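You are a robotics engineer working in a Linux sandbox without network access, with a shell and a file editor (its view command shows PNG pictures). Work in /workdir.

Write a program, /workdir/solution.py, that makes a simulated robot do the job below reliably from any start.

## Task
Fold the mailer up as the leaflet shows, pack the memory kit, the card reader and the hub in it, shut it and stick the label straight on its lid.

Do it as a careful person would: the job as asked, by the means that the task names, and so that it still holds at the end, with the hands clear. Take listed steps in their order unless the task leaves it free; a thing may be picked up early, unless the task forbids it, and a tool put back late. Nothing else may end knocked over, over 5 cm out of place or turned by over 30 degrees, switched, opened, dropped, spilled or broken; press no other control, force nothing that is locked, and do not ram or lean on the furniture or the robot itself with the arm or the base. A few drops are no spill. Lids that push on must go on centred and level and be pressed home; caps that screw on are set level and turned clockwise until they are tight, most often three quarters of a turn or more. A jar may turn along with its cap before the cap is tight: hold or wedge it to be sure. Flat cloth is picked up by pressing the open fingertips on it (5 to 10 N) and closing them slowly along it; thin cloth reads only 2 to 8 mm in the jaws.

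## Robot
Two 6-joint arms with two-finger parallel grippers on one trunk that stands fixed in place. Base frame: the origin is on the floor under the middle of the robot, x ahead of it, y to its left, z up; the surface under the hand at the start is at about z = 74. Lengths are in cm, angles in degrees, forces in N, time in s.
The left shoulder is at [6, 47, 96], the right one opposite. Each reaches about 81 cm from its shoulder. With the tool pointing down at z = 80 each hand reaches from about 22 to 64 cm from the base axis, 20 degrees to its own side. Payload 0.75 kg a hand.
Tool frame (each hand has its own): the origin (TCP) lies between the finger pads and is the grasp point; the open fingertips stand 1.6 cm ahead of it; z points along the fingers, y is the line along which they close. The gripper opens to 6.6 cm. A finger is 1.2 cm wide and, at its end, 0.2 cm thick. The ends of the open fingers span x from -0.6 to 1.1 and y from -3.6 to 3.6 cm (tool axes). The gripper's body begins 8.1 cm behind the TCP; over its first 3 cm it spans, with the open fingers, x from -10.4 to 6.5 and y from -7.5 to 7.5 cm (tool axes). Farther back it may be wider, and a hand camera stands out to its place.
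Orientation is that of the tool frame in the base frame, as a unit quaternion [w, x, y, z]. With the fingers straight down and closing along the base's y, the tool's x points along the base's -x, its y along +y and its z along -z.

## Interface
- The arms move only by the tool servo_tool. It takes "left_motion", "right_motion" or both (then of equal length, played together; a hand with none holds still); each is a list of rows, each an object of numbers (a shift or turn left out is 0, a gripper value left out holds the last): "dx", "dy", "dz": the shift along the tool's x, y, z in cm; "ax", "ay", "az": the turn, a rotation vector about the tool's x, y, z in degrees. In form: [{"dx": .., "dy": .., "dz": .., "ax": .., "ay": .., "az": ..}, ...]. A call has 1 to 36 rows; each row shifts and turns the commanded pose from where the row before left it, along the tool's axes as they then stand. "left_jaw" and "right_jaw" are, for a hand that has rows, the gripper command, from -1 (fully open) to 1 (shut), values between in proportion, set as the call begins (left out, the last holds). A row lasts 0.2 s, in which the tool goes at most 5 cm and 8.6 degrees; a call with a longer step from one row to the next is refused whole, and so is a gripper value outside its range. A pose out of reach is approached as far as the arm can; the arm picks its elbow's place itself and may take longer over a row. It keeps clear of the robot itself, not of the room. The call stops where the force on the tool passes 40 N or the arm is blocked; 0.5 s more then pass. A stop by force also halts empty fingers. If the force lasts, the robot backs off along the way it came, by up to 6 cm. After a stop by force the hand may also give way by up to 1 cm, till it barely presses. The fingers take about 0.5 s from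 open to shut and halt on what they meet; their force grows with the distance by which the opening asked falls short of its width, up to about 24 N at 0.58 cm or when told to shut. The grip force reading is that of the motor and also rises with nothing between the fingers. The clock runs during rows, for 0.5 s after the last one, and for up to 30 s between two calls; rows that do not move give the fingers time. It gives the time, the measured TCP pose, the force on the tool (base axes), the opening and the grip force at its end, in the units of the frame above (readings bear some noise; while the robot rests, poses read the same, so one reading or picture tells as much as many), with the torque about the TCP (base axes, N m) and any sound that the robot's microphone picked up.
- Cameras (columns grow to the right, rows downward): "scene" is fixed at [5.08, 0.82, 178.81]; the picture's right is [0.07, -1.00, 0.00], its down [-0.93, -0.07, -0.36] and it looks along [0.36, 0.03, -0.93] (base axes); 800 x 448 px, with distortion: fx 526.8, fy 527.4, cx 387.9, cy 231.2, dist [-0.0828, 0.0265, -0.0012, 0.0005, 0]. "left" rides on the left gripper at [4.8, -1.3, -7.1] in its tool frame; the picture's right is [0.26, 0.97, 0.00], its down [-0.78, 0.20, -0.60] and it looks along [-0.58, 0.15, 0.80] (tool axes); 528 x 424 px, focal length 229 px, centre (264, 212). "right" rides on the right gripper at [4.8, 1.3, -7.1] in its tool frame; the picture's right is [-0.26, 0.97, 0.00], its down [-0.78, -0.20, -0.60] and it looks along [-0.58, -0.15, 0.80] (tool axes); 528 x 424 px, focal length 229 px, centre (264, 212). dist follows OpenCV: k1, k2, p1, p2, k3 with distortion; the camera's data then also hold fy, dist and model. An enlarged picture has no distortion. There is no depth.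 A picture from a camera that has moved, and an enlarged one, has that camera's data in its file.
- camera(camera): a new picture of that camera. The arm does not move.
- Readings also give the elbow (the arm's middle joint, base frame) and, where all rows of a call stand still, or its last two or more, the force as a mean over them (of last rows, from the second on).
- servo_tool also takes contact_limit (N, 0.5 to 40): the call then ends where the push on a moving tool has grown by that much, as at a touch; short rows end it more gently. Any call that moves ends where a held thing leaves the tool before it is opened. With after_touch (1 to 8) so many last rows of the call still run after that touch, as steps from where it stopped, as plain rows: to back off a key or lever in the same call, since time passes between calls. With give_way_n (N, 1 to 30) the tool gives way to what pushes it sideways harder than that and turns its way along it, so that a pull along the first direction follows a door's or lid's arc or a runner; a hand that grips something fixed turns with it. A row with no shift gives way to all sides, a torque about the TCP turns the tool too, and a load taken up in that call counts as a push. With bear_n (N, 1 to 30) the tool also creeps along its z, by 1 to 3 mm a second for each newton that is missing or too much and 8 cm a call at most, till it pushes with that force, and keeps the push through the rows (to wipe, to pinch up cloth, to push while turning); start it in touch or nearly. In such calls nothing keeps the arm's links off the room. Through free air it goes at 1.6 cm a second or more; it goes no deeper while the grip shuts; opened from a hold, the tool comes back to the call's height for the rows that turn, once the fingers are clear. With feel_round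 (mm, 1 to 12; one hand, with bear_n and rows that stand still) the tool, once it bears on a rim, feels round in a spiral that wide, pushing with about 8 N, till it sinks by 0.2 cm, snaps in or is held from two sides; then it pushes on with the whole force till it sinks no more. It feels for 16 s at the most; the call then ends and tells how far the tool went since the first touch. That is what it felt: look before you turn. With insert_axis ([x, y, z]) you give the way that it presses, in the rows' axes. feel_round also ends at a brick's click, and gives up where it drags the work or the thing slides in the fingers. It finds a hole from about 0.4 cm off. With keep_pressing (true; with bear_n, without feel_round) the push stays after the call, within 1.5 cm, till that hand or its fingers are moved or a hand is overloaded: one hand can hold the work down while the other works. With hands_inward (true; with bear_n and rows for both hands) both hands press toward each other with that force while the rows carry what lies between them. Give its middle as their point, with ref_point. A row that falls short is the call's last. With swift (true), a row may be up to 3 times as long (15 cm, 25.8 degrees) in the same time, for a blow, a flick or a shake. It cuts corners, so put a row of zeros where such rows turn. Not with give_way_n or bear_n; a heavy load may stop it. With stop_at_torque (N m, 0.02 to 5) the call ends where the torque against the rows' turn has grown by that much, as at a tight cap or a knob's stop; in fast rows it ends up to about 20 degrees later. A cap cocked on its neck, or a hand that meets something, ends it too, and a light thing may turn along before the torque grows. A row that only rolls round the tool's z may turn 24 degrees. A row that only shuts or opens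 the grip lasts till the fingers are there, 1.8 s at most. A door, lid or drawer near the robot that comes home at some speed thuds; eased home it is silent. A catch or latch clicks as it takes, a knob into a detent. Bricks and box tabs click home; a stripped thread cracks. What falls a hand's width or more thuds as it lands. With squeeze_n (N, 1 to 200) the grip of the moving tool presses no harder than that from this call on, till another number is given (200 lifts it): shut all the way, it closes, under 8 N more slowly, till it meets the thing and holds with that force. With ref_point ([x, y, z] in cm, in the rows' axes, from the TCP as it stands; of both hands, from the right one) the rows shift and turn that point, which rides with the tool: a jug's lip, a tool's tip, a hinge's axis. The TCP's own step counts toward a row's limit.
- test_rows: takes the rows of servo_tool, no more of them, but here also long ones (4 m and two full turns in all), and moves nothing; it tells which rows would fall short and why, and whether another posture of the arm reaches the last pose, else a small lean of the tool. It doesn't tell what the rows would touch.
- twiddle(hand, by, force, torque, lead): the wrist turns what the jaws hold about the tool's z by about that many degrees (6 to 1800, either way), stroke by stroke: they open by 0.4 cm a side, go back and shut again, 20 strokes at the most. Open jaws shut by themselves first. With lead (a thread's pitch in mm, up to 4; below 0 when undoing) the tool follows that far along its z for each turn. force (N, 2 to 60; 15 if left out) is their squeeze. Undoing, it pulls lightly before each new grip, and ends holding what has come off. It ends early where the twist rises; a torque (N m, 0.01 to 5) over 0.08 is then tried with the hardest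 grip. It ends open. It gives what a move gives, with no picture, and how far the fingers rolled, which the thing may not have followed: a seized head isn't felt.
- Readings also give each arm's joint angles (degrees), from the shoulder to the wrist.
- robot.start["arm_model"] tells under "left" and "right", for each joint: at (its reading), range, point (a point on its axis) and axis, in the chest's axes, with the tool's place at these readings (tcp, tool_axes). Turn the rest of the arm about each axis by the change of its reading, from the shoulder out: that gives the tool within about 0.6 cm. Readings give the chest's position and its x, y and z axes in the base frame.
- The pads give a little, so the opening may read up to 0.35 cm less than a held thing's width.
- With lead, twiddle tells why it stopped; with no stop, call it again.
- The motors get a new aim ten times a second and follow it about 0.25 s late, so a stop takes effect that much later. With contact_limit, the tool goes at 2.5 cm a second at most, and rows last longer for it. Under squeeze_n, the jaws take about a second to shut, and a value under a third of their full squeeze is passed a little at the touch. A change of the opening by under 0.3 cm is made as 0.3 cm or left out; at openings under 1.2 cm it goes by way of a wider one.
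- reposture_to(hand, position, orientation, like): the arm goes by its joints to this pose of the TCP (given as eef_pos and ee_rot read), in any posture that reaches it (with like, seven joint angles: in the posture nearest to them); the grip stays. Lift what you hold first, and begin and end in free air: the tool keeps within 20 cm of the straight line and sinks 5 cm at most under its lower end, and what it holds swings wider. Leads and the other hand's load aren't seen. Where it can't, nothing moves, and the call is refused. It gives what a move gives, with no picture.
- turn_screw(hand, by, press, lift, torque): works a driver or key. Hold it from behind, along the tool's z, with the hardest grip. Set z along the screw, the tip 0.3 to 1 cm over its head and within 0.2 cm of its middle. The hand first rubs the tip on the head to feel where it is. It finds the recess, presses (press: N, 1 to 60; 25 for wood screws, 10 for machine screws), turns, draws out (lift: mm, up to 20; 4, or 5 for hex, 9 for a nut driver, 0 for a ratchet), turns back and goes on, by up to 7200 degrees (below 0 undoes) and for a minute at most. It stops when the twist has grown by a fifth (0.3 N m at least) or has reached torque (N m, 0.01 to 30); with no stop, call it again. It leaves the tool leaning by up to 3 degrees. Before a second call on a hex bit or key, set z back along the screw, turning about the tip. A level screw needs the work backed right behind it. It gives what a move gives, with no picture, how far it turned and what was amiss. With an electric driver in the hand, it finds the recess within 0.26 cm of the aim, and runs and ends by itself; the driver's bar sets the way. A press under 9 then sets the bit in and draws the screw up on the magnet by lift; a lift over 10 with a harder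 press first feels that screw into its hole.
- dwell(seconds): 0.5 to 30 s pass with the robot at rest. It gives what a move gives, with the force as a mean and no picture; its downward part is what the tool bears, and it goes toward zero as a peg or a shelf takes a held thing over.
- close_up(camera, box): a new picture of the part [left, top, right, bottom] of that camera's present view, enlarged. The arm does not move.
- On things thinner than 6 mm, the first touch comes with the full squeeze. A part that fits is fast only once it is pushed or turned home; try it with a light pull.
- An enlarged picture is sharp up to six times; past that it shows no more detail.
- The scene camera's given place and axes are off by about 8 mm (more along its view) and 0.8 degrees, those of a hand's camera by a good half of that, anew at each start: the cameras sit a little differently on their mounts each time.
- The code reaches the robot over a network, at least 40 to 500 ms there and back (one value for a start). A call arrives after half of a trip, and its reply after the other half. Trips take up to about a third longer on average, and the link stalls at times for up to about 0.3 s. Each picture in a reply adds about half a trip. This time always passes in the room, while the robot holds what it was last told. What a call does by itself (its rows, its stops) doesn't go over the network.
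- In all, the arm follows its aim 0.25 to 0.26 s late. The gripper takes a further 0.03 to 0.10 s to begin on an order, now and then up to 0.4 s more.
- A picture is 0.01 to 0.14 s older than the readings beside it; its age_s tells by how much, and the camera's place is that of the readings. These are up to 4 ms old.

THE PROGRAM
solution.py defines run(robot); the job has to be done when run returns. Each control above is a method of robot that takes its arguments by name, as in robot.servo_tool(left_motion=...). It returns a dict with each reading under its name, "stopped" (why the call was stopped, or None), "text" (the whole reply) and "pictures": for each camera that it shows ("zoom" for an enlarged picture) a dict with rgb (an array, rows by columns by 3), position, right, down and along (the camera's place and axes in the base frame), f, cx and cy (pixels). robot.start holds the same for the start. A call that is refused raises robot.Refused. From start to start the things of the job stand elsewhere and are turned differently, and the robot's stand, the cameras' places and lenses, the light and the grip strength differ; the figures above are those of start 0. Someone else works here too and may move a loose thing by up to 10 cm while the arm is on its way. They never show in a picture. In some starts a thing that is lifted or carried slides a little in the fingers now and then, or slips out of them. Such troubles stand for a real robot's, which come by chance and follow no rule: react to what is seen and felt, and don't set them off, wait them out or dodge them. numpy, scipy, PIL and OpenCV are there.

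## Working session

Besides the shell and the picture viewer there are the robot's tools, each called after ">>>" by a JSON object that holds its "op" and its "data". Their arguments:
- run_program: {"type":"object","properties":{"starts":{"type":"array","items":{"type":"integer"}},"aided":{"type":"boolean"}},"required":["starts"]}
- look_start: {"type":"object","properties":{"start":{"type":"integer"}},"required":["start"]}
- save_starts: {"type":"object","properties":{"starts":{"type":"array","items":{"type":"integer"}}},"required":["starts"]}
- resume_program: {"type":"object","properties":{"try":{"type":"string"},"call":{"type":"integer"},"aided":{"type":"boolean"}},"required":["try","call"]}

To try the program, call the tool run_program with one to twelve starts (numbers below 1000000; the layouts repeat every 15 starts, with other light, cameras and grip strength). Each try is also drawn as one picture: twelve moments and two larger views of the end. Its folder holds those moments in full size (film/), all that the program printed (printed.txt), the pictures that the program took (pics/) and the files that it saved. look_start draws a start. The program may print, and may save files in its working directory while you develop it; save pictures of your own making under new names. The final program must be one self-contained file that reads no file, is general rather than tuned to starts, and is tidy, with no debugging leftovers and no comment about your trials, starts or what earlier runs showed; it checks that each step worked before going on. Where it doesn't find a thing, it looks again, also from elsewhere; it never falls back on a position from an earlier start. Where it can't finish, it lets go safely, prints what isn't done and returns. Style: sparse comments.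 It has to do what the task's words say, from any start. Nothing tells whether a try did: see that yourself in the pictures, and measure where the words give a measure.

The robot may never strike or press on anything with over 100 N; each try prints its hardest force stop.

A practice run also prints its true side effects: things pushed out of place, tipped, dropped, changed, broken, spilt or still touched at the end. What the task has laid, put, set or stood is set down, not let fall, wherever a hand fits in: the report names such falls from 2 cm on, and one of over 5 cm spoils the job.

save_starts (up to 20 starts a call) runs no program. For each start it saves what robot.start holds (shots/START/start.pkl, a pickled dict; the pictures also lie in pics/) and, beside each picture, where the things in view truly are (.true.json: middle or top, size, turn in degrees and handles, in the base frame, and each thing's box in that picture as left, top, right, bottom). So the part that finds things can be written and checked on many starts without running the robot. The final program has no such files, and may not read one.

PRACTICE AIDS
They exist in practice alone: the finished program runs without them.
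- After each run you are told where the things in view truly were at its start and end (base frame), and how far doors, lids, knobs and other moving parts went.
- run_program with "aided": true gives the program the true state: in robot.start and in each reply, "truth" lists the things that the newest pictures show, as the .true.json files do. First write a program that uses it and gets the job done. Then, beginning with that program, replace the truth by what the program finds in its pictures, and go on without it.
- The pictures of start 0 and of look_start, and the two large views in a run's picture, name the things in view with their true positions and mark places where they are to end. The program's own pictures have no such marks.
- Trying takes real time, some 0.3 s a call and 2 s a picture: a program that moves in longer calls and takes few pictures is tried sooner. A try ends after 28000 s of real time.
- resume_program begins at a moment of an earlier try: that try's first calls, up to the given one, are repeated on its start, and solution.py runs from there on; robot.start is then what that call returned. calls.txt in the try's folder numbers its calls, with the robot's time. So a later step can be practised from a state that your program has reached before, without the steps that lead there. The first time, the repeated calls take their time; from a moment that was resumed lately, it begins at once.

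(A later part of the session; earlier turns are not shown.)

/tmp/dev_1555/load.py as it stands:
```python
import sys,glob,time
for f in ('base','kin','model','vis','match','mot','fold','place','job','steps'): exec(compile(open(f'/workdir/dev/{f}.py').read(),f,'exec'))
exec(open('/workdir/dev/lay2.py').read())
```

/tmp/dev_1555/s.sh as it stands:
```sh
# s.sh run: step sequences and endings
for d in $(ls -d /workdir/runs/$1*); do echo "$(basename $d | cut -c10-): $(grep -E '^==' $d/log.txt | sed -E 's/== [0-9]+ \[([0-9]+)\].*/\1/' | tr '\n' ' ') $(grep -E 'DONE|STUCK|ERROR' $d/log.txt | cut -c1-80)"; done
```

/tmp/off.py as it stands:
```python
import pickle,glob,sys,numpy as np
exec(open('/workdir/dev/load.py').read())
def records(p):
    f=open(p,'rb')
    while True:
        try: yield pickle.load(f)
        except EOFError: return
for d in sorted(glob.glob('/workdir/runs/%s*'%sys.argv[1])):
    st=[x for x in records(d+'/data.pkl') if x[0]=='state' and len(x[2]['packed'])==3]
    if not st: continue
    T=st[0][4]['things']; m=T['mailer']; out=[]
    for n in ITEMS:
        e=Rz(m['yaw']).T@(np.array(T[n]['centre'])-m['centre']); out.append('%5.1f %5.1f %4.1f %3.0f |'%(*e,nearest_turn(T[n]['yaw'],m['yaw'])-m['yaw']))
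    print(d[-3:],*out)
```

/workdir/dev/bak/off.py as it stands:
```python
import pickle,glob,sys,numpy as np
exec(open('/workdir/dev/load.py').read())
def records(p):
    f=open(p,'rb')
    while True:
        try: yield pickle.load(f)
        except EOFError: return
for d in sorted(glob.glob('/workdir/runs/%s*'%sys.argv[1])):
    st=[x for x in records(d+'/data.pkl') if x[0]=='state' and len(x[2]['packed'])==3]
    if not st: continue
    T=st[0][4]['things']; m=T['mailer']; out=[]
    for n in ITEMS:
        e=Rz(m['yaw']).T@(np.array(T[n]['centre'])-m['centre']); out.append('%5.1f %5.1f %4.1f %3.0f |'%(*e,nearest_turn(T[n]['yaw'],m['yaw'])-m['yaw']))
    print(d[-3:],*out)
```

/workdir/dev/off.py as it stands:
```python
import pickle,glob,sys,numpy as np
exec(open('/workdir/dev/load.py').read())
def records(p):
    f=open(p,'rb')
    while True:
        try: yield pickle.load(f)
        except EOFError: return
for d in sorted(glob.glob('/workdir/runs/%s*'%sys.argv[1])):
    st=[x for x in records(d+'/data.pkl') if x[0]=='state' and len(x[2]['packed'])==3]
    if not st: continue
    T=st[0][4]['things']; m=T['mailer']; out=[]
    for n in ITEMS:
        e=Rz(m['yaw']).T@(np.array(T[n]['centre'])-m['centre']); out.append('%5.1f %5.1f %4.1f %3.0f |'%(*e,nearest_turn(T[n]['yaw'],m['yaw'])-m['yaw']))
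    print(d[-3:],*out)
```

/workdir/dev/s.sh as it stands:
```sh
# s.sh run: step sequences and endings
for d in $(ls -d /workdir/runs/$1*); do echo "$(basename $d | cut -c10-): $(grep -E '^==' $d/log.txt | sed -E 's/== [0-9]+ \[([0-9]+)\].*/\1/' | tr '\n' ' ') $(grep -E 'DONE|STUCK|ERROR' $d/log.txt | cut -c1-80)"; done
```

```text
truly, at the start (base frame, cm): mailer middle [34.3, 8.9, 74.1], turned -129.0 degrees; memory kit middle [45.7, 40.2, 75.2], turned 146.0 degrees; mailer inside top [34.6, 8.6, 74.3], turned -129.0 degrees; card reader middle [50.0, 46.5, 75.2], turned 146.0 degrees; hub middle [54.2, 52.8, 75.2], turned 146.0 degrees; label middle [45.6, -25.8, 81.5], turned -100.0 degrees; mailer right outer wall middle [26.4, -1.0, 74.1], turned to -0.0 degrees (shut 90.0, open 0.0); mailer right wall top middle [24.2, -3.8, 74.1], turned to 0.0 degrees (shut 90.0, open 0.0); mailer right front ear middle [20.5, 5.3, 74.1], turned to -0.0 degrees (shut 90.0, open 0.0); mailer right back ear middle [33.8, -5.3, 74.1], turned to 0.0 degrees (shut 90.0, open 0.0); mailer front wall middle [27.5, 14.3, 74.1], turned to 0.0 degrees (shut 90.0, open 0.0); mailer right inner wall middle [22.0, -6.5, 74.1], turned to 0.0 degrees (shut 90.0, open 0.0); mailer back wall middle [41.0, 3.5, 74.1], turned to -0.0 degrees (shut 90.0, open 0.0); order tray middle [50.0, 46.5, 74.4], turned 146.0 degrees; mailer right lid wing middle [41.0, -10.1, 74.1], turned to 0.0 degrees (shut 90.0, open 0.0); mailer lid middle [47.7, -1.8, 74.1], turned to -0.0 degrees (shut 90.0, open 0.0)
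truly, at the end (base frame, cm): mailer middle [33.1, 5.8, 74.1], turned -84.0 degrees; label middle [33.7, 5.3, 80.6], turned -84.0 degrees; mailer right wall top middle [34.0, -3.2, 80.6], turned to 94.5 degrees (shut 90.0, open 0.0); mailer left wall top middle [32.2, 14.8, 80.6], turned to 93.8 degrees (shut 90.0, open 0.0); mailer right outer wall middle [34.1, -3.5, 77.4], turned to 89.6 degrees (shut 90.0, open 0.0); mailer left outer wall middle [32.2, 15.1, 77.4], turned to 89.6 degrees (shut 90.0, open 0.0); mailer right lid wing middle [34.1, -2.4, 78.0], turned to 89.1 degrees (shut 90.0, open 0.0); mailer left lid wing middle [32.5, 14.0, 78.0], turned to 91.0 degrees (shut 90.0, open 0.0); mailer right inner wall middle [34.0, -2.8, 77.4], turned to 84.9 degrees (shut 90.0, open 0.0); mailer left inner wall middle [32.3, 14.4, 77.4], turned to 85.5 degrees (shut 90.0, open 0.0); mailer lid middle [33.2, 5.8, 80.4], turned to 91.5 degrees (shut 90.0, open 0.0); mailer front wall middle [27.7, 5.3, 77.4], turned to 89.4 degrees (shut 90.0, open 0.0); mailer back wall middle [38.5, 6.4, 77.4], turned to 91.0 degrees (shut 90.0, open 0.0); label feeder middle [49.8, -26.5, 77.7], turned -100.0 degrees; order tray middle [50.0, 46.5, 74.4], turned 146.0 degrees
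truly, parts that move: mailer right outer wall turns from 90 (shut) to 0 (open) degrees: -0 at the start, -0 to 90.4 on the way, 89.6 at the end; mailer right wall top turns from 90 (shut) to 0 (open) degrees: 0 at the start, 0 to 98.5 on the way, 94.5 at the end; mailer right front ear turns from 90 (shut) to 0 (open) degrees: -0 at the start, -46.4 to 169.3 on the way, 89.5 at the end; mailer right back ear turns from 90 (shut) to 0 (open) degrees: 0 at the start, -38.8 to 161.3 on the way, 89.7 at the end; mailer front wall turns from 90 (shut) to 0 (open) degrees: 0 at the start, 0 to 151.7 on the way, 89.4 at the end; mailer right inner wall turns from 90 (shut) to 0 (open) degrees: 0 at the start, 0 to 104.4 on the way, 84.9 at the end; mailer back wall turns from 90 (shut) to 0 (open) degrees: -0 at the start, -0 to 114.8 on the way, 91 at the end; mailer right lid wing turns from 90 (shut) to 0 (open) degrees: 0 at the start, 0 to 172 on the way, 89.1 at the end

start 156: the program ran to its end; ended at 1276 s after 825 calls; force stops 0; side effects: none; picture: runs/106_start156/film.png
truly, at the start (base frame, cm): mailer middle [32.5, 14.2, 74.1], turned -88.0 degrees; memory kit middle [53.7, 45.1, 75.2], turned -117.0 degrees; mailer inside top [32.9, 14.2, 74.3], turned -88.0 degrees; card reader middle [47.0, 48.5, 75.2], turned -117.0 degrees; hub middle [40.2, 52.0, 75.2], turned -117.0 degrees; label middle [34.1, -28.1, 81.5], turned -103.0 degrees; mailer right front ear middle [24.5, 2.5, 74.1], turned to -0.0 degrees (shut 90.0, open 0.0); mailer right outer wall middle [33.0, 1.6, 74.1], turned to -0.0 degrees (shut 90.0, open 0.0); mailer right wall top middle [33.2, -2.0, 74.1], turned to 0.0 degrees (shut 90.0, open 0.0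); mailer right inner wall middle [33.3, -5.5, 74.1], turned to 0.0 degrees (shut 90.0, open 0.0); mailer front wall middle [23.9, 13.8, 74.1], turned to 0.0 degrees (shut 90.0, open 0.0); mailer right back ear middle [41.5, 3.2, 74.1], turned to 0.0 degrees (shut 90.0, open 0.0); mailer left inner wall middle [31.7, 33.9, 74.1], turned to 0.0 degrees (shut 90.0, open 0.0); mailer back wall middle [41.2, 14.5, 74.1], turned to -0.0 degrees (shut 90.0, open 0.0); mailer left wall top middle [31.9, 30.4, 74.1], turned to 0.0 degrees (shut 90.0, open 0.0); order tray middle [47.0, 48.5, 74.4], turned -117.0 degrees
truly, at the end (base frame, cm): mailer middle [35.7, 9.5, 74.1], turned -86.0 degrees; label middle [36.2, 8.8, 80.6], turned -86.0 degrees; mailer right wall top middle [36.4, 0.5, 80.6], turned to 93.8 degrees (shut 90.0, open 0.0); mailer left wall top middle [35.0, 18.5, 80.6], turned to 93.8 degrees (shut 90.0, open 0.0); mailer right outer wall middle [36.4, 0.2, 77.4], turned to 89.6 degrees (shut 90.0, open 0.0); mailer left outer wall middle [35.0, 18.9, 77.4], turned to 89.6 degrees (shut 90.0, open 0.0); mailer right lid wing middle [36.4, 1.4, 78.0], turned to 90.1 degrees (shut 90.0, open 0.0); mailer left lid wing middle [35.2, 17.6, 78.0], turned to 91.7 degrees (shut 90.0, open 0.0); mailer right inner wall middle [36.3, 0.9, 77.4], turned to 85.6 degrees (shut 90.0, open 0.0); mailer left inner wall middle [35.0, 18.1, 77.4], turned to 85.5 degrees (shut 90.0, open 0.0); mailer lid middle [35.7, 9.5, 80.4], turned to 91.5 degrees (shut 90.0, open 0.0); mailer front wall middle [30.3, 9.1, 77.4], turned to 89.4 degrees (shut 90.0, open 0.0); mailer back wall middle [41.0, 9.9, 77.4], turned to 91.0 degrees (shut 90.0, open 0.0); label feeder middle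 [38.3, -29.0, 77.7], turned -103.0 degrees; order tray middle [47.0, 48.5, 74.4], turned -117.0 degrees
truly, parts that move: mailer right front ear turns from 90 (shut) to 0 (open) degrees: -0 at the start, -24 to 167.4 on the way, 89.5 at the end; mailer right outer wall turns from 90 (shut) to 0 (open) degrees: -0 at the start, -1.3 to 90.4 on the way, 89.6 at the end; mailer right wall top turns from 90 (shut) to 0 (open) degrees: 0 at the start, -0.2 to 98.3 on the way, 93.8 at the end; mailer right inner wall turns from 90 (shut) to 0 (open) degrees: 0 at the start, 0 to 99.2 on the way, 85.6 at the end; mailer front wall turns from 90 (shut) to 0 (open) degrees: 0 at the start, 0 to 145.2 on the way, 89.4 at the end; mailer right back ear turns from 90 (shut) to 0 (open) degrees: 0 at the start, -48.8 to 162 on the way, 89.5 at the end; mailer left inner wall turns from 90 (shut) to 0 (open) degrees: 0 at the start, 0 to 96.9 on the way, 85.5 at the end; mailer back wall turns from 90 (shut) to 0 (open) degrees: -0 at the start, -0 to 111.9 on the way, 91 at the end

start 157: the program ran to its end; ended at 1273 s after 830 calls; force stops 0; side effects: none; picture: runs/106_start157/film.png
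truly, at the start (base frame, cm): mailer middle [36.1, 14.9, 74.1], turned -90.0 degrees; memory kit middle [53.7, 51.6, 75.2], turned 0.0 degrees; mailer inside top [36.5, 14.9, 74.3], turned -90.0 degrees; card reader middle [53.7, 44.0, 75.2], turned 0.0 degrees; hub middle [53.7, 36.4, 75.2], turned 0.0 degrees; label middle [38.8, -26.5, 81.5], turned -66.0 degrees; mailer right front ear middle [27.6, 3.5, 74.1], turned to -0.0 degrees (shut 90.0, open 0.0); mailer right wall top middle [36.1, -1.3, 74.1], turned to 0.0 degrees (shut 90.0, open 0.0); mailer right outer wall middle [36.1, 2.3, 74.1], turned to -0.0 degrees (shut 90.0, open 0.0); mailer right inner wall middle [36.1, -4.8, 74.1], turned to 0.0 degrees (shut 90.0, open 0.0); mailer front wall middle [27.4, 14.9, 74.1], turned to 0.0 degrees (shut 90.0, open 0.0); mailer right back ear middle [44.6, 3.5, 74.1], turned to 0.0 degrees (shut 90.0, open 0.0); mailer back wall middle [44.7, 14.9, 74.1], turned to -0.0 degrees (shut 90.0, open 0.0); mailer left inner wall middle [36.1, 34.6, 74.1], turned to 0.0 degrees (shut 90.0, open 0.0); mailer left wall top middle [36.1, 31.1, 74.1], turned to 0.0 degrees (shut 90.0, open 0.0); mailer right lid wing middle [53.2, 4.3, 74.1], turned to 0.0 degrees (shut 90.0, open 0.0)
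truly, at the end (base frame, cm): mailer middle [35.3, 9.3, 74.1], turned -82.0 degrees; label middle [35.4, 8.4, 80.6], turned -82.0 degrees; mailer left wall top middle [34.0, 18.2, 80.6], turned to 93.6 degrees (shut 90.0, open 0.0); mailer right wall top middle [36.5, 0.4, 80.6], turned to 94.0 degrees (shut 90.0, open 0.0); mailer left outer wall middle [34.0, 18.6, 77.4], turned to 89.6 degrees (shut 90.0, open 0.0); mailer right outer wall middle [36.6, 0.0, 77.4], turned to 89.6 degrees (shut 90.0, open 0.0); mailer left lid wing middle [34.3, 17.4, 78.0], turned to 91.3 degrees (shut 90.0, open 0.0); mailer right lid wing middle [36.5, 1.2, 78.0], turned to 90.7 degrees (shut 90.0, open 0.0); mailer left inner wall middle [34.1, 17.8, 77.4], turned to 85.7 degrees (shut 90.0, open 0.0); mailer right inner wall middle [36.5, 0.7, 77.4], turned to 85.4 degrees (shut 90.0, open 0.0); mailer lid middle [35.3, 9.3, 80.4], turned to 91.5 degrees (shut 90.0, open 0.0); label feeder middle [42.7, -24.7, 77.7], turned -66.0 degrees; mailer front wall middle [29.9, 8.5, 77.4], turned to 89.4 degrees (shut 90.0, open 0.0); mailer back wall middle [40.6, 10.0, 77.4], turned to 91.0 degrees (shut 90.0, open 0.0); order tray middle [53.7, 44.0, 74.4], turned 0.0 degrees
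truly, parts that move: mailer right front ear turns from 90 (shut) to 0 (open) degrees: -0 at the start, -20.7 to 172 on the way, 89.5 at the end; mailer right wall top turns from 90 (shut) to 0 (open) degrees: 0 at the start, -0.3 to 98.2 on the way, 94 at the end; mailer right outer wall turns from 90 (shut) to 0 (open) degrees: -0 at the start, -1.2 to 90.4 on the way, 89.6 at the end; mailer right inner wall turns from 90 (shut) to 0 (open) degrees: 0 at the start, 0 to 103 on the way, 85.4 at the end; mailer front wall turns from 90 (shut) to 0 (open) degrees: 0 at the start, 0 to 144 on the way, 89.4 at the end; mailer right back ear turns from 90 (shut) to 0 (open) degrees: 0 at the start, -39.6 to 160.9 on the way, 89.5 at the end; mailer back wall turns from 90 (shut) to 0 (open) degrees: -0 at the start, -0 to 114.4 on the way, 91 at the end; mailer left inner wall turns from 90 (shut) to 0 (open) degrees: 0 at the start, -0.1 to 105 on the way, 85.7 at the end

start 158: the program ran to its end; ended at 1295 s after 811 calls; force stops 0; side effects: none; picture: runs/106_start158/film.png
truly, at the start (base frame, cm): mailer middle [37.3, -8.7, 74.1], turned -109.0 degrees; memory kit middle [52.2, 21.3, 75.2], turned 172.0 degrees; mailer inside top [37.7, -8.9, 74.3], turned -109.0 degrees; card reader middle [53.2, 28.8, 75.2], turned 172.0 degrees; hub middle [54.2, 36.3, 75.2], turned 172.0 degrees; label middle [42.3, -41.3, 81.5], turned -69.0 degrees; mailer front wall middle [29.1, -6.0, 74.1], turned to 0.0 degrees (shut 90.0, open 0.0); mailer right outer wall middle [33.3, -20.7, 74.1], turned to -0.0 degrees (shut 90.0, open 0.0); mailer right front ear middle [25.6, -16.8, 74.1], turned to -0.0 degrees (shut 90.0, open 0.0);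 mailer back wall middle [45.5, -11.5, 74.1], turned to -0.0 degrees (shut 90.0, open 0.0); mailer right wall top middle [32.1, -24.1, 74.1], turned to 0.0 degrees (shut 90.0, open 0.0); mailer left inner wall middle [43.6, 10.0, 74.1], turned to 0.0 degrees (shut 90.0, open 0.0); mailer right back ear middle [41.7, -22.2, 74.1], turned to 0.0 degrees (shut 90.0, open 0.0); mailer left front ear middle [32.8, 4.8, 74.1], turned to -0.0 degrees (shut 90.0, open 0.0); mailer left outer wall middle [41.3, 3.2, 74.1], turned to -0.0 degrees (shut 90.0, open 0.0); mailer left wall top middle [42.4, 6.6, 74.1], turned to 0.0 degrees (shut 90.0, open 0.0)
truly, at the end (base frame, cm): mailer middle [34.7, 12.0, 74.1], turned -86.0 degrees; label middle [34.9, 11.1, 80.6], turned -85.0 degrees; mailer right wall top middle [35.3, 3.0, 80.6], turned to 93.7 degrees (shut 90.0, open 0.0); mailer left wall top middle [34.1, 21.0, 80.6], turned to 93.8 degrees (shut 90.0, open 0.0); mailer right outer wall middle [35.3, 2.6, 77.4], turned to 89.6 degrees (shut 90.0, open 0.0); mailer left outer wall middle [34.1, 21.3, 77.4], turned to 89.6 degrees (shut 90.0, open 0.0); mailer right lid wing middle [35.4, 3.8, 78.0], turned to 90.0 degrees (shut 90.0, open 0.0); mailer left lid wing middle [34.3, 20.1, 78.0], turned to 90.9 degrees (shut 90.0, open 0.0); mailer right inner wall middle [35.3, 3.3, 77.4], turned to 85.6 degrees (shut 90.0, open 0.0); mailer left inner wall middle [34.1, 20.6, 77.4], turned to 85.5 degrees (shut 90.0, open 0.0); mailer lid middle [34.8, 12.0, 80.4], turned to 91.5 degrees (shut 90.0, open 0.0); mailer front wall middle [29.3, 11.6, 77.4], turned to 89.4 degrees (shut 90.0, open 0.0); mailer tuck flap middle [29.6, 11.6, 77.3], turned to 88.1 degrees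 (shut 90.0, open 0.0); mailer back wall middle [40.0, 12.3, 77.4], turned to 91.0 degrees (shut 90.0, open 0.0); order tray middle [53.2, 28.8, 74.4], turned 172.0 degrees; label feeder middle [46.3, -39.8, 77.7], turned -69.0 degrees
truly, parts that move: mailer front wall turns from 90 (shut) to 0 (open) degrees: 0 at the start, 0 to 144.6 on the way, 89.4 at the end; mailer right outer wall turns from 90 (shut) to 0 (open) degrees: -0 at the start, -0 to 90.4 on the way, 89.6 at the end; mailer right front ear turns from 90 (shut) to 0 (open) degrees: -0 at the start, -22.3 to 166.7 on the way, 89.5 at the end; mailer back wall turns from 90 (shut) to 0 (open) degrees: -0 at the start, -0 to 112 on the way, 91 at the end; mailer right wall top turns from 90 (shut) to 0 (open) degrees: 0 at the start, -0.9 to 98.4 on the way, 93.7 at the end; mailer left inner wall turns from 90 (shut) to 0 (open) degrees: 0 at the start, 0 to 100.1 on the way, 85.5 at the end; mailer right back ear turns from 90 (shut) to 0 (open) degrees: 0 at the start, -53.2 to 164.2 on the way, 89.5 at the end; mailer left front ear turns from 90 (shut) to 0 (open) degrees: -0 at the start, -22.3 to 170.2 on the way, 89.5 at the end

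start 159: the program ran to its end; ended at 1317 s after 808 calls; force stops 0; side effects: none; picture: runs/106_start159/film.png
truly, at the start (base frame, cm): mailer middle [37.5, 1.9, 74.1], turned -61.0 degrees; memory kit middle [53.1, 40.0, 75.2], turned -151.0 degrees; mailer inside top [37.9, 2.1, 74.3], turned -61.0 degrees; card reader middle [49.4, 46.7, 75.2], turned -151.0 degrees; hub middle [45.7, 53.3, 75.2], turned -151.0 degrees; label middle [40.6, -34.0, 81.5], turned -92.0 degrees; mailer front wall middle [30.0, -2.3, 74.1], turned to 0.0 degrees (shut 90.0, open 0.0); mailer right front ear middle [35.6, -12.2, 74.1], turned to -0.0 degrees (shut 90.0, open 0.0); mailer right outer wall middle [43.6, -9.1, 74.1], turned to -0.0 degrees (shut 90.0, open 0.0); mailer right wall top middle [45.4, -12.3, 74.1], turned to 0.0 degrees (shut 90.0, open 0.0); mailer back wall middle [45.1, 6.1, 74.1], turned to -0.0 degrees (shut 90.0, open 0.0); mailer right back ear middle [50.5, -4.0, 74.1], turned to 0.0 degrees (shut 90.0, open 0.0); mailer left front ear middle [24.6, 7.8, 74.1], turned to -0.0 degrees (shut 90.0, open 0.0); mailer right inner wall middle [47.1, -15.4, 74.1], turned to 0.0 degrees (shut 90.0, open 0.0); mailer left outer wall middle [31.5, 12.9, 74.1], turned to -0.0 degrees (shut 90.0, open 0.0); mailer left back ear middle [39.5, 16.0, 74.1], turned to 0.0 degrees (shut 90.0, open 0.0)
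truly, at the end (base frame, cm): mailer middle [29.9, 0.9, 74.1], turned -83.0 degrees; label middle [30.4, 0.4, 80.6], turned -81.0 degrees; mailer right wall top middle [31.0, -8.0, 80.6], turned to 94.2 degrees (shut 90.0, open 0.0); mailer left wall top middle [28.7, 9.9, 80.6], turned to 93.7 degrees (shut 90.0, open 0.0); mailer right outer wall middle [31.0, -8.4, 77.4], turned to 89.6 degrees (shut 90.0, open 0.0); mailer right lid wing middle [31.0, -7.2, 78.0], turned to 89.3 degrees (shut 90.0, open 0.0); mailer left outer wall middle [28.7, 10.2, 77.4], turned to 89.6 degrees (shut 90.0, open 0.0); mailer right inner wall middle [31.0, -7.7, 77.4], turned to 85.1 degrees (shut 90.0, open 0.0); mailer left lid wing middle [29.0, 9.0, 78.0], turned to 91.0 degrees (shut 90.0, open 0.0); mailer left inner wall middle [28.8, 9.5, 77.4], turned to 85.7 degrees (shut 90.0, open 0.0); mailer lid middle [29.9, 0.9, 80.4], turned to 91.5 degrees (shut 90.0, open 0.0); mailer front wall middle [24.5, 0.2, 77.4], turned to 89.4 degrees (shut 90.0, open 0.0); mailer tuck flap middle [24.8, 0.3, 77.3], turned to 88.1 degrees (shut 90.0, open 0.0); mailer back wall middle [35.2, 1.6, 77.4], turned to 91.0 degrees (shut 90.0, open 0.0); label feeder middle [44.9, -34.1, 77.7], turned -92.0 degrees; order tray middle [49.4, 46.7, 74.4], turned -151.0 degrees
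truly, parts that move: mailer front wall turns from 90 (shut) to 0 (open) degrees: 0 at the start, 0 to 145.2 on the way, 89.4 at the end; mailer right front ear turns from 90 (shut) to 0 (open) degrees: -0 at the start, -24.2 to 172 on the way, 89.5 at the end; mailer right outer wall turns from 90 (shut) to 0 (open) degrees: -0 at the start, -0.1 to 90.4 on the way, 89.6 at the end; mailer right wall top turns from 90 (shut) to 0 (open) degrees: 0 at the start, 0 to 98.3 on the way, 94.2 at the end; mailer back wall turns from 90 (shut) to 0 (open) degrees: -0 at the start, -0 to 113.4 on the way, 91 at the end; mailer right back ear turns from 90 (shut) to 0 (open) degrees: 0 at the start, -39.5 to 162.1 on the way, 90.6 at the end; mailer left front ear turns from 90 (shut) to 0 (open) degrees: -0 at the start, -24.2 to 168 on the way, 89.5 at the end; mailer right inner wall turns from 90 (shut) to 0 (open) degrees: 0 at the start, 0 to 105.3 on the way, 85.1 at the end

start 160: the program ran to its end; ended at 1412 s after 817 calls; force stops 1, the hardest at 40 N; side effects: none; picture: runs/106_start160/film.png
truly, at the start (base frame, cm): mailer middle [33.6, -12.5, 74.1], turned -66.0 degrees; memory kit middle [36.1, 35.0, 75.2], turned 68.0 degrees; mailer inside top [33.9, -12.3, 74.3], turned -66.0 degrees; card reader middle [43.1, 32.2, 75.2], turned 68.0 degrees; hub middle [50.2, 29.3, 75.2], turned 68.0 degrees; label middle [45.1, -41.2, 81.5], turned -72.0 degrees; mailer back wall middle [41.5, -8.9, 74.1], turned to -0.0 degrees (shut 90.0, open 0.0); mailer front wall middle [25.7, -16.0, 74.1], turned to 0.0 degrees (shut 90.0, open 0.0); mailer left outer wall middle [28.4, -1.0, 74.1], turned to -0.0 degrees (shut 90.0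, open 0.0); mailer right outer wall middle [38.7, -24.0, 74.1], turned to -0.0 degrees (shut 90.0, open 0.0); mailer left back ear middle [36.7, 1.4, 74.1], turned to 0.0 degrees (shut 90.0, open 0.0); mailer left front ear middle [21.1, -5.6, 74.1], turned to -0.0 degrees (shut 90.0, open 0.0); mailer right back ear middle [46.0, -19.4, 74.1], turned to 0.0 degrees (shut 90.0, open 0.0); mailer right front ear middle [30.4, -26.3, 74.1], turned to -0.0 degrees (shut 90.0, open 0.0); mailer left wall top middle [26.9, 2.3, 74.1], turned to 0.0 degrees (shut 90.0, open 0.0); mailer right wall top middle [40.2, -27.2, 74.1], turned to 0.0 degrees (shut 90.0, open 0.0)
truly, at the end (base frame, cm): mailer middle [34.3, 10.2, 74.1], turned -85.0 degrees; label middle [34.5, 9.7, 80.6], turned -85.0 degrees; mailer left wall top middle [33.6, 19.2, 80.6], turned to 93.6 degrees (shut 90.0, open 0.0); mailer right wall top middle [35.0, 1.2, 80.6], turned to 94.2 degrees (shut 90.0, open 0.0); mailer right outer wall middle [35.0, 0.9, 77.4], turned to 89.6 degrees (shut 90.0, open 0.0); mailer left outer wall middle [33.6, 19.5, 77.4], turned to 89.6 degrees (shut 90.0, open 0.0); mailer left lid wing middle [33.8, 18.3, 78.0], turned to 91.3 degrees (shut 90.0, open 0.0); mailer right lid wing middle [35.1, 2.1, 78.0], turned to 91.4 degrees (shut 90.0, open 0.0); mailer right inner wall middle [35.0, 1.6, 77.4], turned to 85.2 degrees (shut 90.0, open 0.0); mailer left inner wall middle [33.6, 18.8, 77.4], turned to 85.7 degrees (shut 90.0, open 0.0); mailer lid middle [34.3, 10.2, 80.4], turned to 91.5 degrees (shut 90.0, open 0.0); order tray middle [43.1, 32.2, 74.4], turned 68.0 degrees; mailer front wall middle [28.9, 9.8, 77.4], turned to 89.4 degrees (shut 90.0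, open 0.0); mailer tuck flap middle [29.2, 9.8, 77.3], turned to 88.1 degrees (shut 90.0, open 0.0); mailer back wall middle [39.6, 10.6, 77.4], turned to 91.0 degrees (shut 90.0, open 0.0); label feeder middle [49.2, -39.9, 77.7], turned -72.0 degrees
truly, parts that move: mailer back wall turns from 90 (shut) to 0 (open) degrees: -0 at the start, -0 to 111.4 on the way, 91 at the end; mailer front wall turns from 90 (shut) to 0 (open) degrees: 0 at the start, 0 to 154 on the way, 89.4 at the end; mailer left outer wall turns from 90 (shut) to 0 (open) degrees: -0 at the start, -0.1 to 90.5 on the way, 89.6 at the end; mailer right outer wall turns from 90 (shut) to 0 (open) degrees: -0 at the start, -0 to 90.5 on the way, 89.6 at the end; mailer left back ear turns from 90 (shut) to 0 (open) degrees: 0 at the start, -43.8 to 166.2 on the way, 89.5 at the end; mailer left front ear turns from 90 (shut) to 0 (open) degrees: -0 at the start, -53.1 to 170.5 on the way, 89.5 at the end; mailer right back ear turns from 90 (shut) to 0 (open) degrees: 0 at the start, -78.4 to 163.2 on the way, 89.6 at the end; mailer right front ear turns from 90 (shut) to 0 (open) degrees: -0 at the start, -53.1 to 172 on the way, 89.5 at the end

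start 161: the program ran to its end; ended at 1234 s after 798 calls; force stops 0; side effects: none; picture: runs/106_start161/film.png
truly, at the start (base frame, cm): mailer middle [38.1, -1.3, 74.1], turned -87.0 degrees; memory kit middle [49.5, 37.5, 75.2], turned 132.0 degrees; mailer inside top [38.5, -1.3, 74.3], turned -87.0 degrees; card reader middle [55.2, 42.5, 75.2], turned 132.0 degrees; hub middle [60.9, 47.5, 75.2], turned 132.0 degrees; label middle [47.0, -33.7, 81.5], turned -108.0 degrees; mailer front wall middle [29.5, -1.7, 74.1], turned to 0.0 degrees (shut 90.0, open 0.0); mailer right front ear middle [30.2, -13.1, 74.1], turned to -0.0 degrees (shut 90.0, open 0.0); mailer left front ear middle [29.1, 9.6, 74.1], turned to -0.0 degrees (shut 90.0, open 0.0); mailer right outer wall middle [38.7, -13.9, 74.1], turned to -0.0 degrees (shut 90.0, open 0.0); mailer right wall top middle [38.9, -17.5, 74.1], turned to 0.0 degrees (shut 90.0, open 0.0); mailer left outer wall middle [37.5, 11.3, 74.1], turned to -0.0 degrees (shut 90.0, open 0.0); mailer back wall middle [46.8, -0.9, 74.1], turned to -0.0 degrees (shut 90.0, open 0.0); mailer right inner wall middle [39.1, -21.0, 74.1], turned to 0.0 degrees (shut 90.0, open 0.0); mailer left wall top middle [37.3, 14.9, 74.1], turned to 0.0 degrees (shut 90.0, open 0.0); mailer right back ear middle [47.2, -12.3, 74.1], turned to 0.0 degrees (shut 90.0, open 0.0)
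truly, at the end (base frame, cm): mailer middle [37.3, 11.5, 74.1], turned -88.0 degrees; label middle [37.4, 10.7, 80.6], turned -88.0 degrees; mailer right wall top middle [37.6, 2.5, 80.6], turned to 94.2 degrees (shut 90.0, open 0.0); mailer left wall top middle [37.0, 20.5, 80.6], turned to 93.6 degrees (shut 90.0, open 0.0); mailer right outer wall middle [37.6, 2.2, 77.4], turned to 89.6 degrees (shut 90.0, open 0.0); mailer right lid wing middle [37.7, 3.3, 78.0], turned to 89.9 degrees (shut 90.0, open 0.0); mailer left outer wall middle [37.0, 20.9, 77.4], turned to 89.6 degrees (shut 90.0, open 0.0); mailer left lid wing middle [37.2, 19.7, 78.0], turned to 91.4 degrees (shut 90.0, open 0.0); mailer right inner wall middle [37.6, 2.9, 77.4], turned to 85.1 degrees (shut 90.0, open 0.0); mailer left inner wall middle [37.0, 20.2, 77.4], turned to 85.7 degrees (shut 90.0, open 0.0); mailer lid middle [37.4, 11.5, 80.4], turned to 91.5 degrees (shut 90.0, open 0.0); mailer front wall middle [31.9, 11.3, 77.4], turned to 89.4 degrees (shut 90.0, open 0.0); mailer back wall middle [42.6, 11.7, 77.4], turned to 91.0 degrees (shut 90.0, open 0.0); order tray middle [55.2, 42.5, 74.4], turned 132.0 degrees; label feeder middle [51.1, -35.0, 77.7], turned -108.0 degrees
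truly, parts that move: mailer front wall turns from 90 (shut) to 0 (open) degrees: 0 at the start, 0 to 142 on the way, 89.4 at the end; mailer right front ear turns from 90 (shut) to 0 (open) degrees: -0 at the start, -14.6 to 172 on the way, 89.5 at the end; mailer left front ear turns from 90 (shut) to 0 (open) degrees: -0 at the start, -14.6 to 168.2 on the way, 89.5 at the end; mailer right outer wall turns from 90 (shut) to 0 (open) degrees: -0 at the start, -0 to 90.4 on the way, 89.6 at the end; mailer right wall top turns from 90 (shut) to 0 (open) degrees: 0 at the start, -0.1 to 98.3 on the way, 94.2 at the end; mailer left outer wall turns from 90 (shut) to 0 (open) degrees: -0 at the start, -0 to 90.4 on the way, 89.6 at the end; mailer back wall turns from 90 (shut) to 0 (open) degrees: -0 at the start, -0 to 108.1 on the way, 91 at the end; mailer right inner wall turns from 90 (shut) to 0 (open) degrees: 0 at the start, -0.1 to 104.2 on the way, 85.1 at the end

start 162: the program ran to its end; ended at 1395 s after 777 calls; force stops 0; side effects: none; picture: runs/106_start162/film.png
truly, at the start (base frame, cm): mailer middle [38.7, 5.8, 74.1], turned -56.0 degrees; memory kit middle [45.8, 43.3, 75.2], turned -101.0 degrees; mailer inside top [39.1, 6.0, 74.3], turned -56.0 degrees; card reader middle [38.3, 44.7, 75.2], turned -101.0 degrees; hub middle [30.9, 46.2, 75.2], turned -101.0 degrees; label middle [45.8, -33.6, 81.5], turned -78.0 degrees; order tray middle [38.3, 44.7, 74.4], turned -101.0 degrees; mailer left lid wing middle [46.9, 24.2, 74.1], turned to 0.0 degrees (shut 90.0, open 0.0); mailer left inner wall middle [27.6, 22.1, 74.1], turned to 0.0 degrees (shut 90.0, open 0.0); mailer left back ear middle [39.3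, 20.0, 74.1], turned to 0.0 degrees (shut 90.0, open 0.0); mailer front wall middle [31.6, 0.9, 74.1], turned to 0.0 degrees (shut 90.0, open 0.0); mailer left wall top middle [29.6, 19.2, 74.1], turned to 0.0 degrees (shut 90.0, open 0.0); mailer left front ear middle [25.3, 10.4, 74.1], turned to -0.0 degrees (shut 90.0, open 0.0); mailer right front ear middle [38.1, -8.4, 74.1], turned to -0.0 degrees (shut 90.0, open 0.0); mailer left outer wall middle [31.6, 16.2, 74.1], turned to -0.0 degrees (shut 90.0, open 0.0); mailer right outer wall middle [45.8, -4.6, 74.1], turned to -0.0 degrees (shut 90.0, open 0.0)
truly, at the end (base frame, cm): mailer middle [34.6, 5.0, 74.1], turned -85.0 degrees; label middle [34.7, 3.9, 80.6], turned -84.0 degrees; mailer right wall top middle [35.3, -4.0, 80.6], turned to 94.0 degrees (shut 90.0, open 0.0); mailer left wall top middle [33.8, 14.0, 80.6], turned to 93.8 degrees (shut 90.0, open 0.0); mailer right outer wall middle [35.3, -4.3, 77.4], turned to 89.6 degrees (shut 90.0, open 0.0); mailer right lid wing middle [35.4, -3.1, 78.0], turned to 90.9 degrees (shut 90.0, open 0.0); mailer left outer wall middle [33.8, 14.3, 77.4], turned to 89.6 degrees (shut 90.0, open 0.0); mailer right inner wall middle [35.3, -3.6, 77.4], turned to 85.4 degrees (shut 90.0, open 0.0); mailer left lid wing middle [34.1, 13.1, 78.0], turned to 93.0 degrees (shut 90.0, open 0.0); mailer left inner wall middle [33.9, 13.6, 77.4], turned to 85.6 degrees (shut 90.0, open 0.0); mailer lid middle [34.6, 5.0, 80.4], turned to 91.5 degrees (shut 90.0, open 0.0); mailer front wall middle [29.1, 4.6, 77.4], turned to 89.4 degrees (shut 90.0, open 0.0); mailer tuck flap middle [29.4, 4.6, 77.3], turned to 88.1 degrees (shut 90.0, open 0.0); mailer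 back wall middle [39.9, 5.4, 77.4], turned to 91.0 degrees (shut 90.0, open 0.0); order tray middle [38.4, 44.7, 74.4], turned -101.0 degrees; label feeder middle [50.0, -32.7, 77.7], turned -78.0 degrees
truly, parts that move: mailer left lid wing turns from 90 (shut) to 0 (open) degrees: 0 at the start, 0 to 172 on the way, 93 at the end; mailer left inner wall turns from 90 (shut) to 0 (open) degrees: 0 at the start, 0 to 101.5 on the way, 85.6 at the end; mailer left back ear turns from 90 (shut) to 0 (open) degrees: 0 at the start, -45.3 to 164.1 on the way, 89.5 at the end; mailer front wall turns from 90 (shut) to 0 (open) degrees: 0 at the start, 0 to 144.5 on the way, 89.4 at the end; mailer left wall top turns from 90 (shut) to 0 (open) degrees: 0 at the start, -0.6 to 98.2 on the way, 93.8 at the end; mailer left front ear turns from 90 (shut) to 0 (open) degrees: -0 at the start, -22.2 to 172 on the way, 89.5 at the end; mailer right front ear turns from 90 (shut) to 0 (open) degrees: -0 at the start, -22.2 to 168.2 on the way, 89.5 at the end; mailer left outer wall turns from 90 (shut) to 0 (open) degrees: -0 at the start, -1.3 to 90.5 on the way, 89.6 at the end

start 163: the program ran to its end; ended at 1370 s after 863 calls; force stops 1, the hardest at 41 N; side effects: none; picture: runs/106_start163/film.png
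truly, at the start (base frame, cm): mailer middle [41.7, 14.4, 74.1], turned -57.0 degrees; memory kit middle [61.6, 52.7, 75.2], turned -75.0 degrees; mailer inside top [42.0, 14.6, 74.3], turned -57.0 degrees; card reader middle [54.3, 50.7, 75.2], turned -75.0 degrees; hub middle [46.9, 48.8, 75.2], turned -75.0 degrees; label middle [39.1, -28.4, 81.5], turned -52.0 degrees; mailer front wall middle [34.5, 9.7, 74.1], turned to 0.0 degrees (shut 90.0, open 0.0); mailer right front ear middle [40.8, 0.2, 74.1], turned to -0.0 degrees (shut 90.0, open 0.0); mailer left front ear middle [28.3, 19.3, 74.1], turned to -0.0 degrees (shut 90.0, open 0.0); mailer right outer wall middle [48.6, 3.9, 74.1], turned to -0.0 degrees (shut 90.0, open 0.0); mailer right wall top middle [50.5, 0.9, 74.1], turned to 0.0 degrees (shut 90.0, open 0.0); mailer left outer wall middle [34.8, 25.0, 74.1], turned to -0.0 degrees (shut 90.0, open 0.0); mailer right inner wall middle [52.5, -2.1, 74.1], turned to 0.0 degrees (shut 90.0, open 0.0); mailer left wall top middle [32.9, 28.0, 74.1], turned to 0.0 degrees (shut 90.0, open 0.0); mailer back wall middle [49.0, 19.1, 74.1], turned to -0.0 degrees (shut 90.0, open 0.0); mailer left inner wall middle [30.9, 30.9, 74.1], turned to 0.0 degrees (shut 90.0, open 0.0)
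truly, at the end (base frame, cm): mailer middle [31.7, 7.1, 74.1], turned -86.0 degrees; label middle [31.9, 6.3, 80.6], turned -86.0 degrees; mailer right wall top middle [32.3, -1.9, 80.6], turned to 94.2 degrees (shut 90.0, open 0.0); mailer left wall top middle [31.0, 16.1, 80.6], turned to 93.6 degrees (shut 90.0, open 0.0); mailer right outer wall middle [32.4, -2.3, 77.4], turned to 89.6 degrees (shut 90.0, open 0.0); mailer left outer wall middle [31.0, 16.4, 77.4], turned to 89.6 degrees (shut 90.0, open 0.0); mailer right lid wing middle [32.4, -1.1, 78.0], turned to 90.6 degrees (shut 90.0, open 0.0); mailer left lid wing middle [31.2, 15.2, 78.0], turned to 90.9 degrees (shut 90.0, open 0.0); mailer right inner wall middle [32.3, -1.5, 77.4], turned to 85.1 degrees (shut 90.0, open 0.0); mailer left inner wall middle [31.0, 15.7, 77.4], turned to 85.7 degrees (shut 90.0, open 0.0); mailer lid middle [31.7, 7.1, 80.4], turned to 91.5 degrees (shut 90.0, open 0.0); mailer front wall middle [26.2, 6.7, 77.4], turned to 89.4 degrees (shut 90.0, open 0.0); mailer tuck flap middle [26.5, 6.7, 77.3], turned to 88.1 degrees (shut 90.0, open 0.0); mailer back wall middle [37.0, 7.5, 77.4], turned to 91.0 degrees (shut 90.0, open 0.0); label feeder middle [42.5, -25.8, 77.7], turned -52.0 degrees; order tray middle [54.3, 50.7, 74.4], turned -75.0 degrees
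truly, parts that move: mailer front wall turns from 90 (shut) to 0 (open) degrees: 0 at the start, 0 to 151.3 on the way, 89.4 at the end; mailer right front ear turns from 90 (shut) to 0 (open) degrees: -0 at the start, -42.6 to 167.5 on the way, 89.5 at the end; mailer left front ear turns from 90 (shut) to 0 (open) degrees: -0 at the start, -42.6 to 168.1 on the way, 89.5 at the end; mailer right outer wall turns from 90 (shut) to 0 (open) degrees: -0 at the start, -0 to 90.4 on the way, 89.6 at the end; mailer right wall top turns from 90 (shut) to 0 (open) degrees: 0 at the start, 0 to 98.5 on the way, 94.2 at the end; mailer left outer wall turns from 90 (shut) to 0 (open) degrees: -0 at the start, -0 to 90.7 on the way, 89.6 at the end; mailer right inner wall turns from 90 (shut) to 0 (open) degrees: 0 at the start, 0 to 104.9 on the way, 85.1 at the end; mailer left wall top turns from 90 (shut) to 0 (open) degrees: 0 at the start, -0.4 to 97.7 on the way, 93.6 at the end
```

```bash
cd /workdir/dev; sh s.sh 106; python off.py 106
```

```text
151: 0 0 1 1 2 3 4 5 6 7 6 7 7 8 8 8 9 10 11 12 13 14 15 15 15 16  DONE t1366
153: 0 0 1 1 2 3 4 5 6 7 6 7 7 8 8 8 8 1 5 8 8 8 8 8  STUCK locking the right side wall did not work
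154: 0 0 1 1 2 3 4 5 6 7 6 7 7 8 8 8 9 10 10 10 11 12 13 14 15 15 15 16  DONE t1434
155: 0 0 1 1 2 3 4 5 6 7 7 7 8 8 8 9 10 11 12 13 14 15 15 15 16  DONE t1256
156: 0 0 1 1 2 3 4 5 6 7 7 7 8 8 8 9 10 11 12 13 14 15 15 15 16  DONE t1275
157: 0 0 1 1 2 3 4 5 6 7 7 7 8 8 8 9 10 11 12 13 14 15 15 15 16  DONE t1273
158: 0 0 1 1 2 2 3 4 5 6 7 7 7 8 8 8 9 10 11 12 13 14 15 15 15 16  DONE t1294
159: 0 0 1 1 2 3 4 5 6 7 7 7 8 8 8 9 10 11 12 13 14 15 15 15 15 16  DONE t1317
160: 0 0 1 1 2 3 4 5 6 7 7 7 8 8 8 9 10 11 12 13 14 15 15 15 16  DONE t1411
161: 0 0 1 1 2 3 4 5 6 7 7 7 8 8 8 9 10 11 12 13 14 15 15 15 16  DONE t1234
162: 0 0 1 1 2 3 4 5 6 7 7 7 8 8 8 9 10 11 12 13 14 15 15 15 16  DONE t1395
163: 0 0 1 1 2 3 4 5 6 7 7 7 8 8 8 9 10 11 12 13 14 15 15 15 16  DONE t1369
151   0.3   0.2  1.0   0 |  -0.1   0.0  2.6   0 |  -0.1   0.0  4.2   0 |
154   0.0   0.4  1.0   0 |   0.5   0.8  2.6   0 |  -0.0   1.1  4.2   0 |
155   0.1  -0.1  1.0   0 |   0.0   0.2  2.6   0 |  -0.4   0.1  4.2   0 |
156  -0.4  -0.2  1.0   0 |  -0.4   0.6  2.6   0 |  -1.0   0.1  4.2   0 |
157   0.2   0.1  1.0   0 |   0.1  -0.0  2.6   0 |   0.1  -0.3  4.2   0 |
158   0.0  -0.1  1.0   0 |   0.1  -0.1  2.6   0 |  -0.5   0.3  4.2   0 |
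159  -0.5   0.0  1.0   0 |   0.1   0.7  2.6   0 |  -0.5   0.7  4.2   0 |
160   0.1  -0.2  1.0   0 |  -0.2   0.1  2.6   0 |  -0.3   0.1  4.2   0 |
161   0.3  -0.1  1.0   0 |  -0.2  -0.1  2.6   0 |  -0.1  -0.5  4.2   0 |
162   0.2   0.4  1.0  -1 |  -0.4   0.1  2.6   0 |  -0.2  -0.1  4.2   0 |
163  -0.4   0.3  1.0   0 |  -0.2  -0.5  2.6   0 |  -0.7  -0.2  4.2   0 |
```

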